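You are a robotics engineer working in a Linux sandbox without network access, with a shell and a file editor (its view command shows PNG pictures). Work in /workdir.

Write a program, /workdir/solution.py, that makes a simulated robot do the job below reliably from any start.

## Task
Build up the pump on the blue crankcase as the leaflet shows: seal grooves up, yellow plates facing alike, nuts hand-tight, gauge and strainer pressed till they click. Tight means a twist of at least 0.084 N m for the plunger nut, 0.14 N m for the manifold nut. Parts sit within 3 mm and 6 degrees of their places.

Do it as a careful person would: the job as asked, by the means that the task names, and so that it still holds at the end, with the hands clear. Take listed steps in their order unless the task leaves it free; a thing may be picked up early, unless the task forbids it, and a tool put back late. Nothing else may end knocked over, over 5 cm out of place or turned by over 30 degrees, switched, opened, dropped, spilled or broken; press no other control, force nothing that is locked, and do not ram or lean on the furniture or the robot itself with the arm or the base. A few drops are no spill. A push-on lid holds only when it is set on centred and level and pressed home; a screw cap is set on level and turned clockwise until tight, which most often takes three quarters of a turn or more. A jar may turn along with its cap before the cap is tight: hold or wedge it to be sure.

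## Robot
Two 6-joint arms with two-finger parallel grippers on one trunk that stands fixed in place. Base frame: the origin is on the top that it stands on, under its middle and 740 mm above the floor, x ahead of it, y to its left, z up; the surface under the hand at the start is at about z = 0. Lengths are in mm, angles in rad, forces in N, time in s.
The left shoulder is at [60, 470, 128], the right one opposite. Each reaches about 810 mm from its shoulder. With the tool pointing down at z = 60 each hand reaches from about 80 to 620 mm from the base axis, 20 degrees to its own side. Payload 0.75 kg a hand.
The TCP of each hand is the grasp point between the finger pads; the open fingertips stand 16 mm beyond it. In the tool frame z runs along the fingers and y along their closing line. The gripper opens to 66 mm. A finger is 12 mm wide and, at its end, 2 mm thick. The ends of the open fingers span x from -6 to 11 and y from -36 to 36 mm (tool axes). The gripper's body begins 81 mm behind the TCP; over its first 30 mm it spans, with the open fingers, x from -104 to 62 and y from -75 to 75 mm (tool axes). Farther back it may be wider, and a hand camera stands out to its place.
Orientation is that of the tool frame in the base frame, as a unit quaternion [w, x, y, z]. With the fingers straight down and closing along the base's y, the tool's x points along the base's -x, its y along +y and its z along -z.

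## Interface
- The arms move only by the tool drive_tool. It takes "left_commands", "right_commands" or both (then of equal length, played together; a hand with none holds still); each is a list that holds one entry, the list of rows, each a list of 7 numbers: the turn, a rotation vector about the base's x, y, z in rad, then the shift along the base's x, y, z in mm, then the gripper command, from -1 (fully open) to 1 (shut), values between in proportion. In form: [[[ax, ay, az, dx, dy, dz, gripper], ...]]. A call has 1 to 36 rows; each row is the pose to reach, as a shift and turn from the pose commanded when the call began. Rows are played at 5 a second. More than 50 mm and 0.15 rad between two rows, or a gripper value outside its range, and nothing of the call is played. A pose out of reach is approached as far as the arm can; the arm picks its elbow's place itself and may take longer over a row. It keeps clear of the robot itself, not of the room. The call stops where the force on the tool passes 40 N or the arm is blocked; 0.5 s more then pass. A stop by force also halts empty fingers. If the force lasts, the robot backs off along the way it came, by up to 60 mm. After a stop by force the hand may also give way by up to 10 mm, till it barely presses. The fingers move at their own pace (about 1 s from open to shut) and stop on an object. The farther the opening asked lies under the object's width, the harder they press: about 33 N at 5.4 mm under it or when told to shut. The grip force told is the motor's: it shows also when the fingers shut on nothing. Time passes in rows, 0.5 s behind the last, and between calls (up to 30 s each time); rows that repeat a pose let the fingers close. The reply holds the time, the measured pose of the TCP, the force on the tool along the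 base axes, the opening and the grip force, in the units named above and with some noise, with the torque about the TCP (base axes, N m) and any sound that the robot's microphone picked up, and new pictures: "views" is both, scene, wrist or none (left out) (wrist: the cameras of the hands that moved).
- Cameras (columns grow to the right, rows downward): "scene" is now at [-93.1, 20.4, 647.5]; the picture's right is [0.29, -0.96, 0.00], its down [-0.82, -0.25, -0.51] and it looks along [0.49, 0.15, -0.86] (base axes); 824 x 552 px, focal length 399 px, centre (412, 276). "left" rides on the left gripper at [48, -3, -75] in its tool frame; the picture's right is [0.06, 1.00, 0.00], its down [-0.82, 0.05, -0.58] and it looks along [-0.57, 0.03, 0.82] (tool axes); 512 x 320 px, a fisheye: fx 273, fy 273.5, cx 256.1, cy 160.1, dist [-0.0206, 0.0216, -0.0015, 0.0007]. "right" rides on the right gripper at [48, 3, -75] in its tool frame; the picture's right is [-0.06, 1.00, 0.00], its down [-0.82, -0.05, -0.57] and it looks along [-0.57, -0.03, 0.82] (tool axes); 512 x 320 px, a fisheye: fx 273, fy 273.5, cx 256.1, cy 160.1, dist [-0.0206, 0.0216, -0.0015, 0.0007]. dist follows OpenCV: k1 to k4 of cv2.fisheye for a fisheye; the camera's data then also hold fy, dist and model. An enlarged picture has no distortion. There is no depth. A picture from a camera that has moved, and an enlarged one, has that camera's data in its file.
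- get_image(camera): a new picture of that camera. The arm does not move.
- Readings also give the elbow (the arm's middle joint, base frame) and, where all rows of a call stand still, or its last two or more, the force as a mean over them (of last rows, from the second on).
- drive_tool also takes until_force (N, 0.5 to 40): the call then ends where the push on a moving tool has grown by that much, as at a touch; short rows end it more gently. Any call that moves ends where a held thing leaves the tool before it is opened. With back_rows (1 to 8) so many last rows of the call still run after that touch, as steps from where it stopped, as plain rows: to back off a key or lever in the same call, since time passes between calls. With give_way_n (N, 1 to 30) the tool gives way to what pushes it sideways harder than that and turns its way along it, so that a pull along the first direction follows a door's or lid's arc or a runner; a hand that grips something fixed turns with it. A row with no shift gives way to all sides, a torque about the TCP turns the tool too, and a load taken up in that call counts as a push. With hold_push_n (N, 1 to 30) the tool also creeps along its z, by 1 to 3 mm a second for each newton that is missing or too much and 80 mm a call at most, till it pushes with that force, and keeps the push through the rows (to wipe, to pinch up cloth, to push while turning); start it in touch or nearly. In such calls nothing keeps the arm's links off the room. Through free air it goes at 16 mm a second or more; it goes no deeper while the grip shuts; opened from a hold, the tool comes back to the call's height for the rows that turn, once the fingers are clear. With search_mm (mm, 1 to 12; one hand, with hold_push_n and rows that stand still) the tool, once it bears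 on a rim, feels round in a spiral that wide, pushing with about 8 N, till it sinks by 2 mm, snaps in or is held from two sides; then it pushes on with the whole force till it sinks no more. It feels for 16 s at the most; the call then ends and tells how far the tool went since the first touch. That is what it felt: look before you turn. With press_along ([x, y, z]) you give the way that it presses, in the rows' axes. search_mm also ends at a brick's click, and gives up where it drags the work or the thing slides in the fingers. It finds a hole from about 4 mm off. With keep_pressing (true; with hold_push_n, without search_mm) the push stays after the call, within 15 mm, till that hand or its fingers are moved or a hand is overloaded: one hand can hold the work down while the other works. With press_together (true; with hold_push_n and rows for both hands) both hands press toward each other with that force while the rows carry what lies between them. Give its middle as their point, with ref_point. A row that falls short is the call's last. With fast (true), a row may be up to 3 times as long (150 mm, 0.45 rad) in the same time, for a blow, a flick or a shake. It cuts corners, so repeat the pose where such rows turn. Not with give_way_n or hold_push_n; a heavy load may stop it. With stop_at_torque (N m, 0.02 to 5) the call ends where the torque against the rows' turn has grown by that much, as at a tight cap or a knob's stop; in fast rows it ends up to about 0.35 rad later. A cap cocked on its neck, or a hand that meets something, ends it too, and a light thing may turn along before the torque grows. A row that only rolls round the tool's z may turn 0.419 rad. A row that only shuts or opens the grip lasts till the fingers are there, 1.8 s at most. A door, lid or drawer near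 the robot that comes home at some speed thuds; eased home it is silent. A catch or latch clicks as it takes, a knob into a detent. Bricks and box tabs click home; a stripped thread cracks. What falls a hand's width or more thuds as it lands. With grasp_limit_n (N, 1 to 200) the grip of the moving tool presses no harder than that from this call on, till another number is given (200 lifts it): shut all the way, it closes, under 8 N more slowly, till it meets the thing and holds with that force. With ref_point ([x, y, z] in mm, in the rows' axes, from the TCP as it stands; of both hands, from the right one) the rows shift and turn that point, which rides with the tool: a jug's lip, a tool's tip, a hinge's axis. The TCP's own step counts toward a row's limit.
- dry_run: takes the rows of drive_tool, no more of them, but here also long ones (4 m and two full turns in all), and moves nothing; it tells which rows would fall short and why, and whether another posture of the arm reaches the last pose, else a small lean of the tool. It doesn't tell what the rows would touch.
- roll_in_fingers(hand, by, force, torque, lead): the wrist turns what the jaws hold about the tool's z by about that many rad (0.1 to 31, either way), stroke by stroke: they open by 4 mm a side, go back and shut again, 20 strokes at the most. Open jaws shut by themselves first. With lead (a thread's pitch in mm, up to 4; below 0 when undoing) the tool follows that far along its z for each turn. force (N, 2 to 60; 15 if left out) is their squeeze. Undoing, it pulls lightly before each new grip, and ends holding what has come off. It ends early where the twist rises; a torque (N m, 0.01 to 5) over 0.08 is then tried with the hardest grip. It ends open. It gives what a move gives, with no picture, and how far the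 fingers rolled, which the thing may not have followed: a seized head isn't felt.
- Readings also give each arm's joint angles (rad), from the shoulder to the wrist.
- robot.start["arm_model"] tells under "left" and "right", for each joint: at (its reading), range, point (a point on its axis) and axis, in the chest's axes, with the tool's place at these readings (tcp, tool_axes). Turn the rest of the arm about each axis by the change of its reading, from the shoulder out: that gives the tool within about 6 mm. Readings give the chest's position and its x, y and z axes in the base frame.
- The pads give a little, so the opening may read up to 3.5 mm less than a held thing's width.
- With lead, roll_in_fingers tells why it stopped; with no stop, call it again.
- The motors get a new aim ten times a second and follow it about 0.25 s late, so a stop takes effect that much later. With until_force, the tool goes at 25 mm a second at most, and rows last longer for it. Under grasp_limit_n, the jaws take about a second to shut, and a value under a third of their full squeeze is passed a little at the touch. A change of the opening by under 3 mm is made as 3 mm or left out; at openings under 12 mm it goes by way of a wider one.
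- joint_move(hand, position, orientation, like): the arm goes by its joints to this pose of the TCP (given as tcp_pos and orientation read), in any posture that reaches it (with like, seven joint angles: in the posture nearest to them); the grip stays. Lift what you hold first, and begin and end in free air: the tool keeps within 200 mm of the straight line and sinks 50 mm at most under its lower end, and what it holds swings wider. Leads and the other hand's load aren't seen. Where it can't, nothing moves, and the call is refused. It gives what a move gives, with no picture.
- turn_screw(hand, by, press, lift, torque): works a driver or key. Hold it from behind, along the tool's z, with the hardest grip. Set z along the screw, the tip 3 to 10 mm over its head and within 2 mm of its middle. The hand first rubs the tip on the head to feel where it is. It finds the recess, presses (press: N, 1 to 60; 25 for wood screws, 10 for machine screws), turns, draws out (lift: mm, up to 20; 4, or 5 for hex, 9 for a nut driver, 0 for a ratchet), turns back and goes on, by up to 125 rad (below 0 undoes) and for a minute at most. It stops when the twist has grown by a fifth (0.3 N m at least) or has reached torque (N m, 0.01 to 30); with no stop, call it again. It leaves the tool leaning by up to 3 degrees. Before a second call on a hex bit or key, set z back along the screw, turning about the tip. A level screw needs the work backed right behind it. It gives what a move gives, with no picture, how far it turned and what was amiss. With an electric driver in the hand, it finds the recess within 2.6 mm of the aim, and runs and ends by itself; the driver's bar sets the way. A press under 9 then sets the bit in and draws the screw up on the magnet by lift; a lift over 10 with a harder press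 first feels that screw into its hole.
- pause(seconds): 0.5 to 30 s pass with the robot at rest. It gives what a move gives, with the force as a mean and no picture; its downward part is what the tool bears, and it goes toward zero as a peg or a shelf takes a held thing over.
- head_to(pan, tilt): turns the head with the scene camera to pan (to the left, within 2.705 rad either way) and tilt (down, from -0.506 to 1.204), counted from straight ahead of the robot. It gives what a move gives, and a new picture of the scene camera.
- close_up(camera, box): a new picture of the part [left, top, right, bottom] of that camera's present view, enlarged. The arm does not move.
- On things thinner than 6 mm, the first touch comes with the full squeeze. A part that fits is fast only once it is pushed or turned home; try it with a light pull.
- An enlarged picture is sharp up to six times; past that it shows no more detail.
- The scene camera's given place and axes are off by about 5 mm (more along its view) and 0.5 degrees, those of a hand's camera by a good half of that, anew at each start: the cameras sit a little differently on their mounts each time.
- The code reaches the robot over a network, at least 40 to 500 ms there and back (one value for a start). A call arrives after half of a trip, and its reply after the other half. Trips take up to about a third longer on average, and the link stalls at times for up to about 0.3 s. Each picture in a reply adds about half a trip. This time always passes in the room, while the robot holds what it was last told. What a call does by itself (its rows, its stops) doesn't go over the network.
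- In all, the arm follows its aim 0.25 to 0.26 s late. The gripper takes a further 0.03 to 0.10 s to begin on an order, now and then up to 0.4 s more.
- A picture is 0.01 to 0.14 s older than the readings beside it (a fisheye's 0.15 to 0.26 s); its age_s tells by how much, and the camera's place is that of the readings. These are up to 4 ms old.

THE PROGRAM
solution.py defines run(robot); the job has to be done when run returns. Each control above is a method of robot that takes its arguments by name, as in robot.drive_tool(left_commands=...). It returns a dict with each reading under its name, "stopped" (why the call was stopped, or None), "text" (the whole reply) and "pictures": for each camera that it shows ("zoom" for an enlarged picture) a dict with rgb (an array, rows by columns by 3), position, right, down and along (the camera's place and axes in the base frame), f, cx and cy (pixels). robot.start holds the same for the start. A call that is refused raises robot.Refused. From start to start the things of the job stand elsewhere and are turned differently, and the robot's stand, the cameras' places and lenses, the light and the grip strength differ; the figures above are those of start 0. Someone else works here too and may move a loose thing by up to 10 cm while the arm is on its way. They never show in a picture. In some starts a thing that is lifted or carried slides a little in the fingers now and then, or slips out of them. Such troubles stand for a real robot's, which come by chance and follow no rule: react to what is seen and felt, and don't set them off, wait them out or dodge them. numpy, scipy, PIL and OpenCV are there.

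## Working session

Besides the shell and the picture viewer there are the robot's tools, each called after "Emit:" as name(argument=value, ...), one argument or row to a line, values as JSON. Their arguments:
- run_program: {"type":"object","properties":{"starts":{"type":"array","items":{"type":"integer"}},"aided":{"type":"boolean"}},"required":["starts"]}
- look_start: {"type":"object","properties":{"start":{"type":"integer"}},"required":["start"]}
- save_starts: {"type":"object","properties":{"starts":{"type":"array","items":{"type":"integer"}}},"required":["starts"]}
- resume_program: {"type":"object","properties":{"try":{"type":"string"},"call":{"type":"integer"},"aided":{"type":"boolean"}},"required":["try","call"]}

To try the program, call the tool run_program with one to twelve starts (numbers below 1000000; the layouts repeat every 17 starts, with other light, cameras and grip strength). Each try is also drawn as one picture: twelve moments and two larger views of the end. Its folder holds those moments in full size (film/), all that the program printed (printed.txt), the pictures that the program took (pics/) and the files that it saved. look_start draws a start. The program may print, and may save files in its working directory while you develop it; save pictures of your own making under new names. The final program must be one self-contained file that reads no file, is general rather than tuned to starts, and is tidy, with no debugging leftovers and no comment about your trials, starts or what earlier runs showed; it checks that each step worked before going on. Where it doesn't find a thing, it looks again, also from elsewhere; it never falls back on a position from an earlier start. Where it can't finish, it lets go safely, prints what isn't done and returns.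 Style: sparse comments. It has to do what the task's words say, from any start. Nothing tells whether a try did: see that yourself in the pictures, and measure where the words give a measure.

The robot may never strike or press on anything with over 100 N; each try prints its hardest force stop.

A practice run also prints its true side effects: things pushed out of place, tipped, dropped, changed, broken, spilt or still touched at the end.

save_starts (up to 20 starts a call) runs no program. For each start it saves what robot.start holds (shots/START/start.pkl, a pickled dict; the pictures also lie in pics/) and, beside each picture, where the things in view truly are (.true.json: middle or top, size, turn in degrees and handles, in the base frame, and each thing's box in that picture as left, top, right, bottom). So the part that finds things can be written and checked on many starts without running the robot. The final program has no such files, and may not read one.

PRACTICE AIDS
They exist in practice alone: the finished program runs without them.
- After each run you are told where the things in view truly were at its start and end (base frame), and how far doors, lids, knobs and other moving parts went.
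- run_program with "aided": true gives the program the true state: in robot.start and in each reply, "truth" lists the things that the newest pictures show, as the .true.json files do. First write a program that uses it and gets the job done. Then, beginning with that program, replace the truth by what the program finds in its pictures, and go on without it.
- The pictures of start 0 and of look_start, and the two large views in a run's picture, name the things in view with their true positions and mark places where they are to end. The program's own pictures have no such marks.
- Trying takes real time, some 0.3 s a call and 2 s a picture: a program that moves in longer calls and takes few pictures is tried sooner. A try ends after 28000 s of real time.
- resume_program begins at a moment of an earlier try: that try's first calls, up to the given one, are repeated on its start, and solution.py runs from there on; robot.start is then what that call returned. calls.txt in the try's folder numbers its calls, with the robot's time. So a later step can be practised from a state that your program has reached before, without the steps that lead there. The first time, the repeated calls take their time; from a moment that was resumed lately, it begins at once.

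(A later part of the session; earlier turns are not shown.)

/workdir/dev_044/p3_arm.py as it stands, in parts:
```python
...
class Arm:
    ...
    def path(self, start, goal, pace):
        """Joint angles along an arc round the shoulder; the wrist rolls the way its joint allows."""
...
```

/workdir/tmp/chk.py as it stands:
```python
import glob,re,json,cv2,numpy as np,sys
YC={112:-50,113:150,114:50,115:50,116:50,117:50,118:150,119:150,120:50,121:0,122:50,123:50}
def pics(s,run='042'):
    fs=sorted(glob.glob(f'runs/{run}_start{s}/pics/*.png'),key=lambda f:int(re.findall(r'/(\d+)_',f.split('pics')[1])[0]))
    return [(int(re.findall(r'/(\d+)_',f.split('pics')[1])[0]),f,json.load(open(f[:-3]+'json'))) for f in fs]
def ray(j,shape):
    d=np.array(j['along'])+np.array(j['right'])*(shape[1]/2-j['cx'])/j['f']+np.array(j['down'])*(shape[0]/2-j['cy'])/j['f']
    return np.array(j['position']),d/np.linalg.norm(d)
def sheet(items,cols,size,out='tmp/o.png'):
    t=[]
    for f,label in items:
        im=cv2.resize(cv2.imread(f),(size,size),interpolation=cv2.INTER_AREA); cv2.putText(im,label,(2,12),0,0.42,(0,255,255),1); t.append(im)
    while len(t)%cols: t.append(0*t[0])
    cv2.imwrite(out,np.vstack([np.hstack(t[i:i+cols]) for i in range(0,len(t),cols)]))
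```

View /workdir/tmp/c148.png

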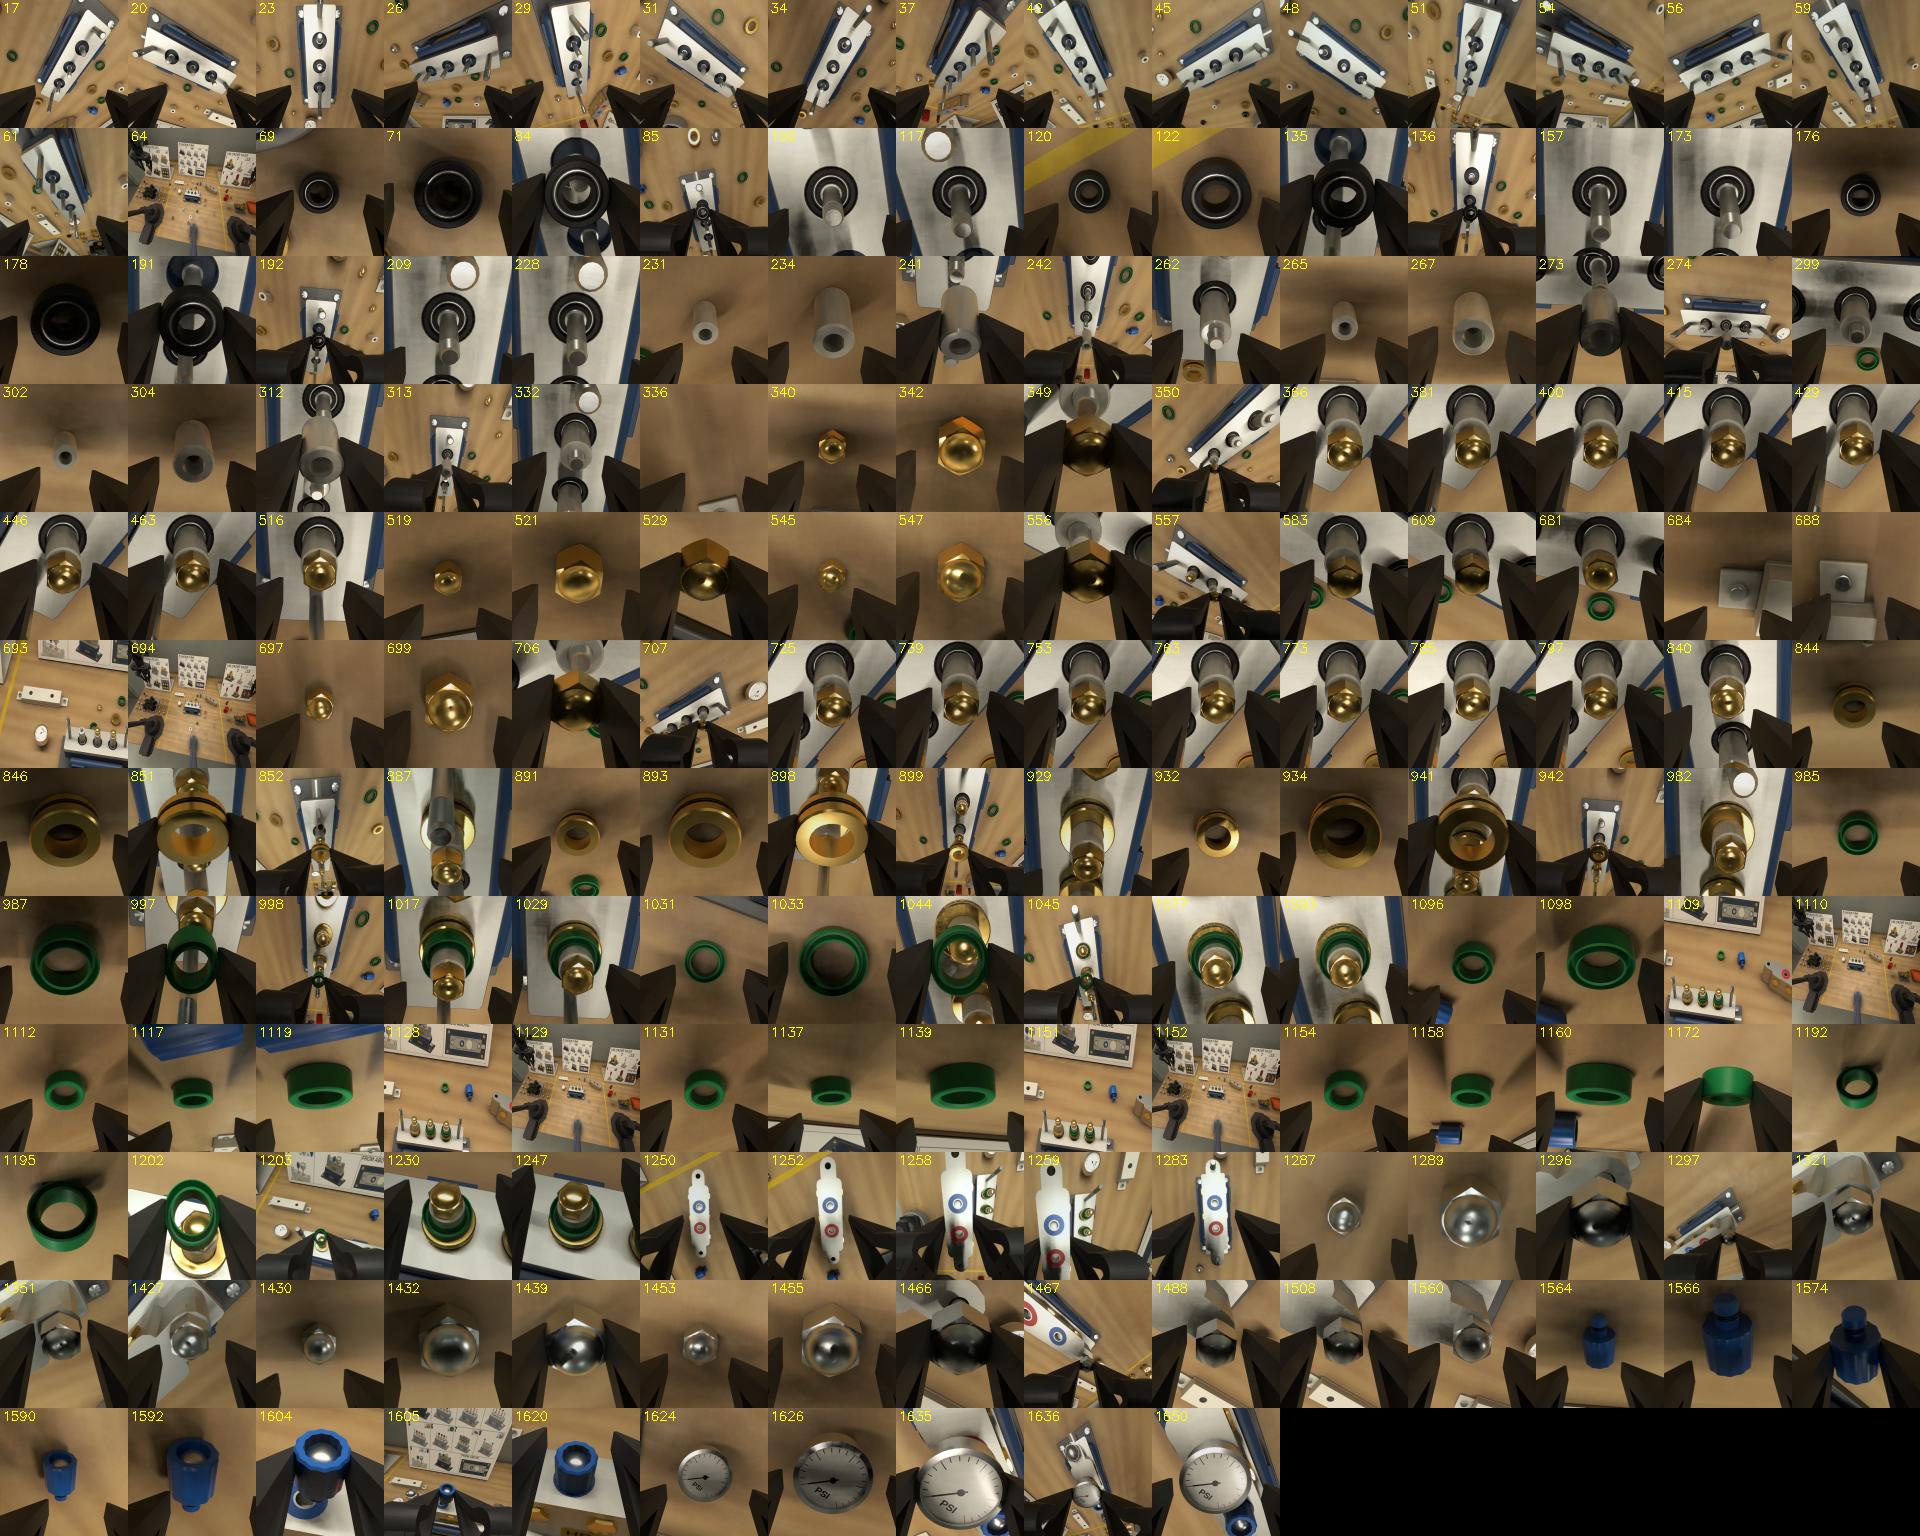

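View /workdir/tmp/c149.png

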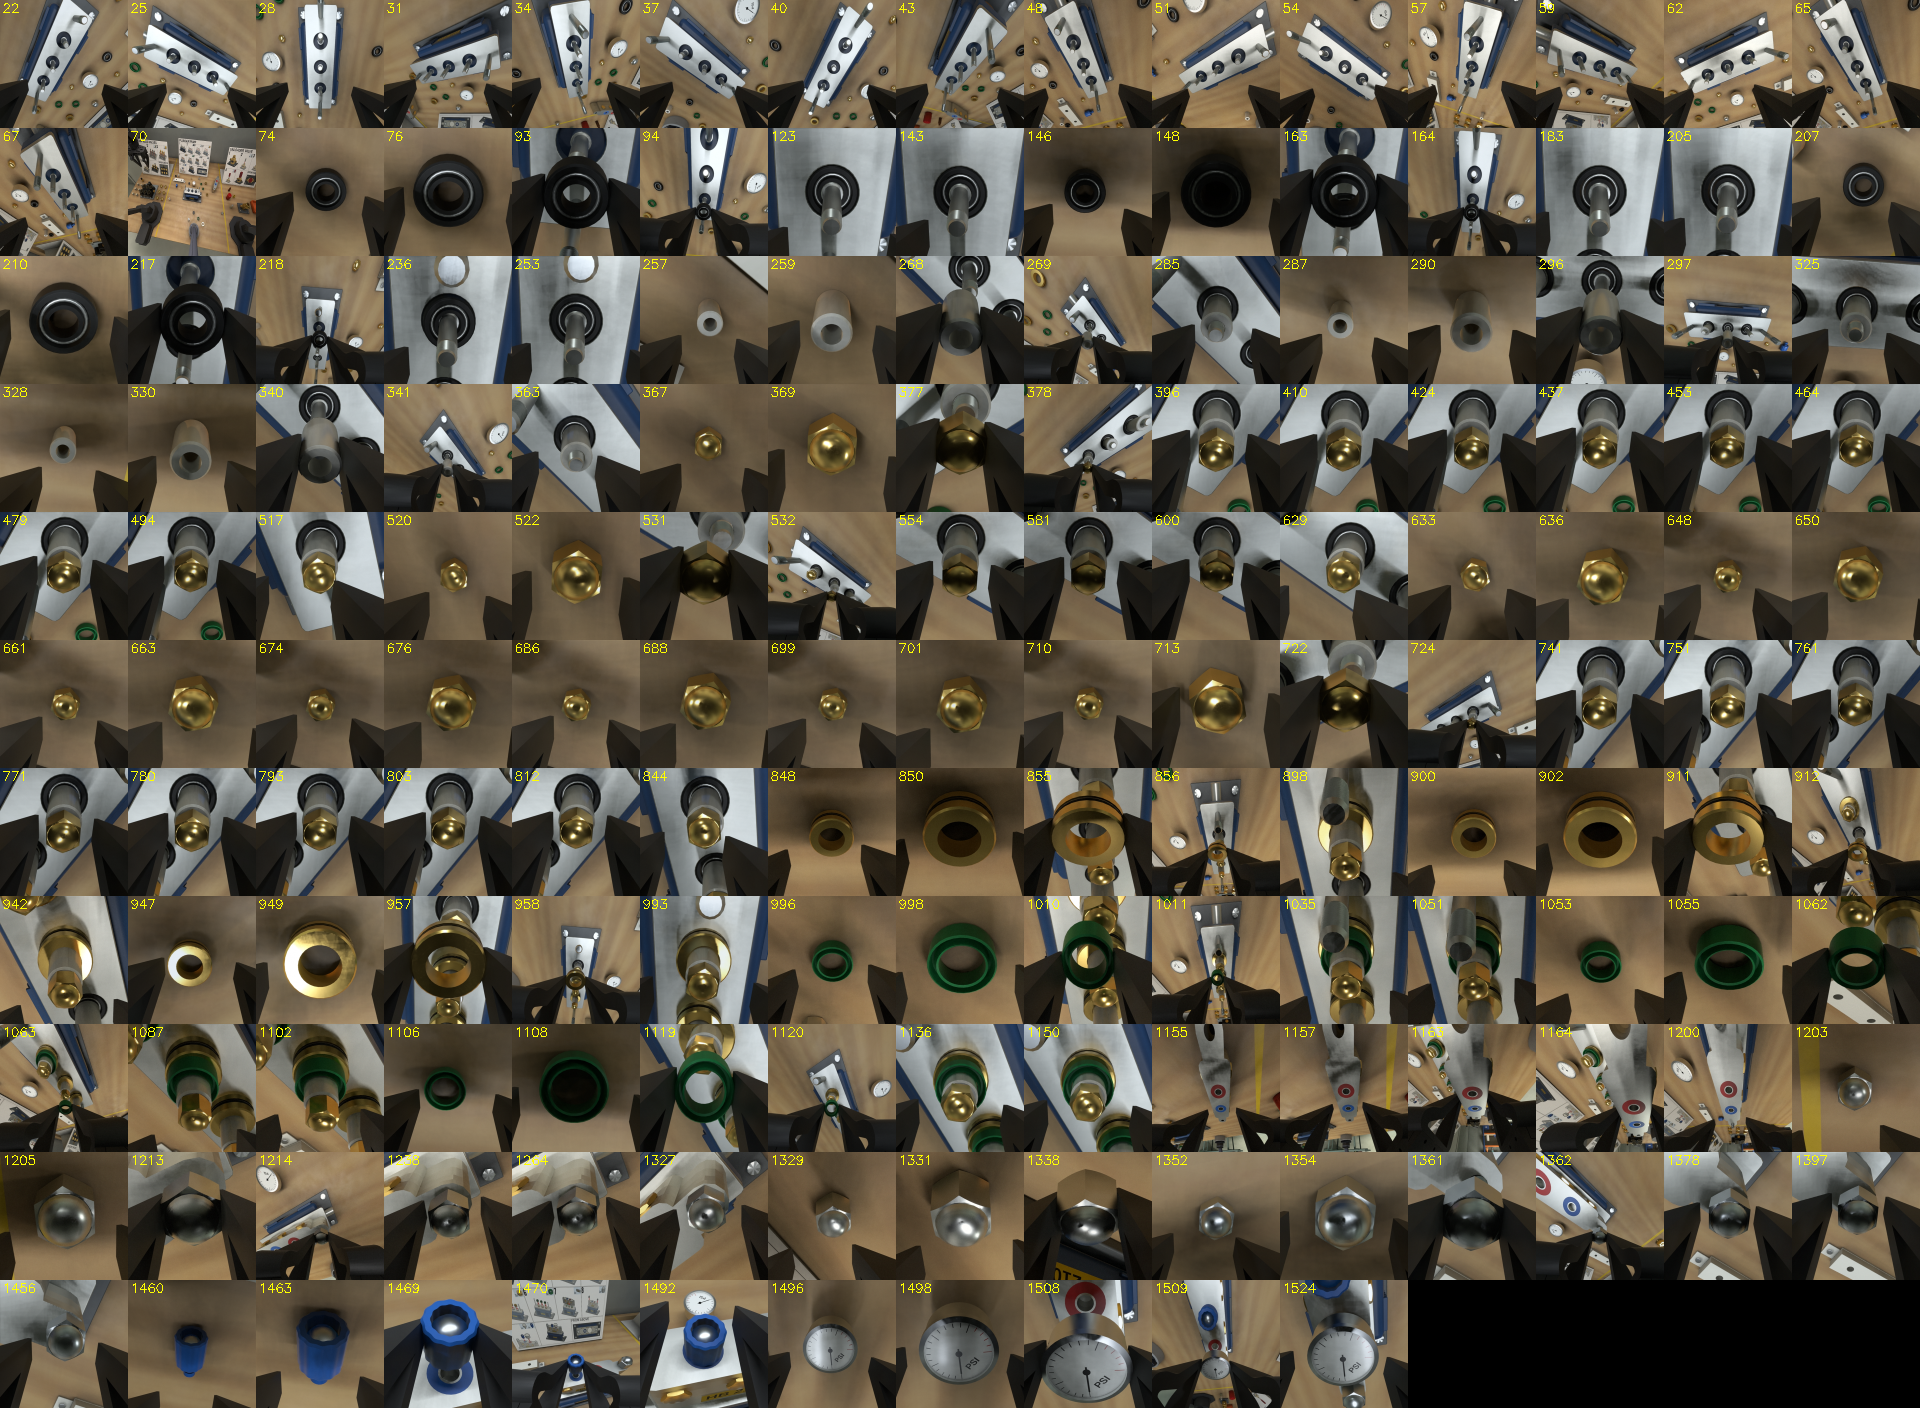

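View /workdir/tmp/c157.png

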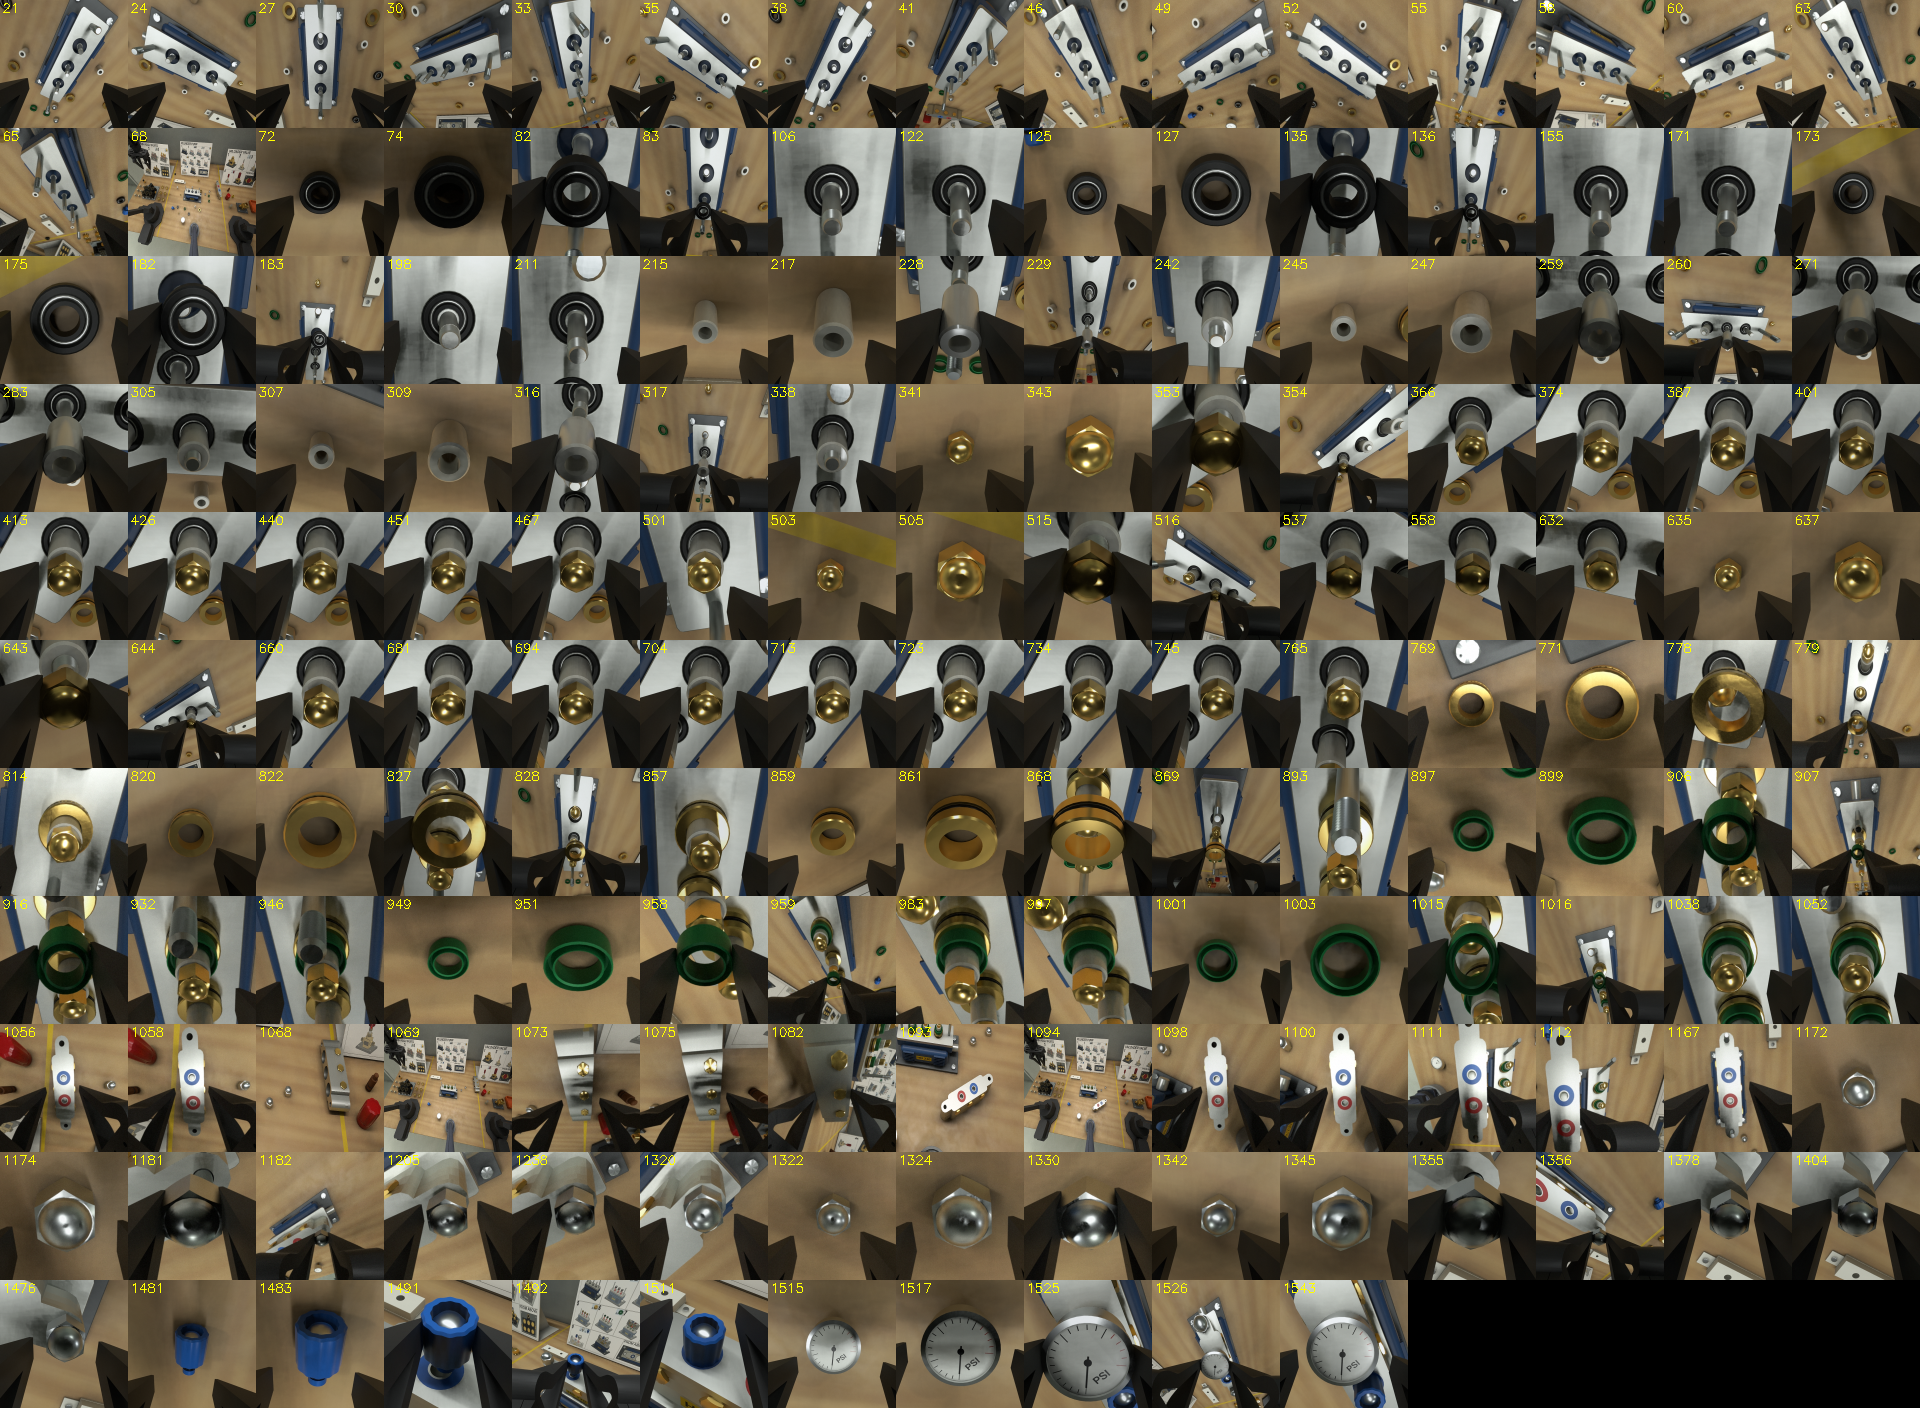

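```bash
cd /workdir && python - <<'E'
import sys,glob; sys.path.insert(0,'tmp')
from chk import *
P=pics(149,'046')
for n,f,j in P:
    if 630<n<715:
        im=cv2.imread(f); o,d=ray(j,im.shape); print(n,np.round(o),np.round(o+d*(6-o[2])/d[2],1),j['along'])
it=[(f,f'149 {n}') for n,f,j in P if n in(636,650,663,701,713)]
it+=[(f,f'148 {n}') for n,f,j in pics(148,'046') if n in(1098,1112,1195,1202,1247)]
sheet(it,5,300,'tmp/o.png')
for k,g in enumerate(((147,150,151),(152,153,154),(155,156,158))):
    it=[]
    for s in g:
        P=pics(s,'046'); sc=[p[0] for p in P if 'scene' in p[1]]
        Q=[(f,f'{s} {n}') for n,f,j in P if n>sc[5]]
        it+=Q
    sheet(it,22,90,f'tmp/g{k}.png'); print(len(it))
E
sed -n 565,650p runs/046_start149/calls.txt | awk '{printf "%s %s %s | ", $1,$2,substr($4,1,5)}'
```

```text
633 [342. -34. 138.] [364.3 -11.8   6. ] [0.302, 0.3739, -0.8769]
636 [415.  10. 119.] [363.5  -7.4   6. ] [-0.6168, -0.2644, -0.7414]
648 [416.  16. 124.] [363.1  -8.9   6. ] [-0.6086, -0.2697, -0.7462]
650 [415.  15. 122.] [362.6  -8.1   6. ] [-0.6017, -0.2985, -0.7408]
661 [416.  14. 126.] [362.7  -8.2   6. ] [-0.6078, -0.2732, -0.7456]
663 [415.  15. 122.] [363.2  -8.3   6. ] [-0.5966, -0.3015, -0.7439]
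674 [416.  15. 125.] [363.4  -8.2   6. ] [-0.6043, -0.2766, -0.7472]
676 [415.  14. 121.] [363.   -7.8   6. ] [-0.6024, -0.2966, -0.7411]
686 [416.  15. 127.] [363.2  -8.3   6. ] [-0.6001, -0.2808, -0.749]
688 [414.  15. 120.] [362.5  -8.3   6. ] [-0.602, -0.3052, -0.7378]
699 [415.  16. 129.] [363.   -8.3   6. ] [-0.6048, -0.2735, -0.748]
701 [413.  15. 120.] [363.6  -7.8   6. ] [-0.6024, -0.3005, -0.7394]
710 [416.  16. 123.] [363.   -8.2   6. ] [-0.6027, -0.2738, -0.7496]
713 [353. -40. 109.] [366.3  -8.4   6. ] [0.2189, 0.4437, -0.869]
425
427
412
565 1232.1 drive | 566 1233.6 drive | 567 1235.1 drive | 568 1236.6 drive | 569 1238.1 drive | 570 1239.8 drive | 571 1241.5 drive | 572 1241.9 close | 573 1251.7 drive | 574 1256.4 drive | 575 1256.8 close | 576 1269.4 drive | 577 1274.3 drive | 578 1274.7 close | 579 1278.5 drive | 580 1279.8 drive | 581 1281.1 drive | 582 1282.4 drive | 583 1283.7 drive | 584 1285.0 drive | 585 1287.5 drive | 586 1289.0 drive | 587 1290.5 drive | 588 1292.2 drive | 589 1296.4 drive | 590 1296.8 close | 591 1300.9 drive | 592 1301.3 close | 593 1305.2 drive | 594 1306.5 drive | 595 1307.8 drive | 596 1309.2 drive | 597 1311.9 drive | 598 1313.4 drive | 599 1314.9 drive | 600 1316.5 drive | 601 1320.9 drive | 602 1321.3 close | 603 1326.5 drive | 604 1326.8 close | 605 1331.3 drive | 606 1332.7 drive | 607 1334.0 drive | 608 1335.3 drive | 609 1336.6 drive | 610 1339.3 drive | 611 1340.7 drive | 612 1342.2 drive | 613 1343.9 drive | 614 1348.2 drive | 615 1348.6 close | 616 1353.8 drive | 617 1354.2 close | 618 1358.3 drive | 619 1359.6 drive | 620 1360.9 drive | 621 1362.4 drive | 622 1364.9 drive | 623 1366.4 drive | 624 1367.9 drive | 625 1369.6 drive | 626 1374.0 drive | 627 1374.3 close | 628 1379.6 drive | 629 1379.9 close | 630 1384.4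 drive | 631 1385.7 drive | 632 1387.0 drive | 633 1388.3 drive | 634 1391.1 drive | 635 1392.8 drive | 636 1394.3 drive | 637 1396.0 drive | 638 1400.3 drive | 639 1400.7 close | 640 1405.9 drive | 641 1406.3 close | 642 1410.7 drive | 643 1412.0 drive | 644 1413.4 drive | 645 1416.1 drive | 646 1417.5 drive | 647 1419.0 drive | 648 1420.7 drive | 649 1425.0 drive | 650 1425.4 close | 
```

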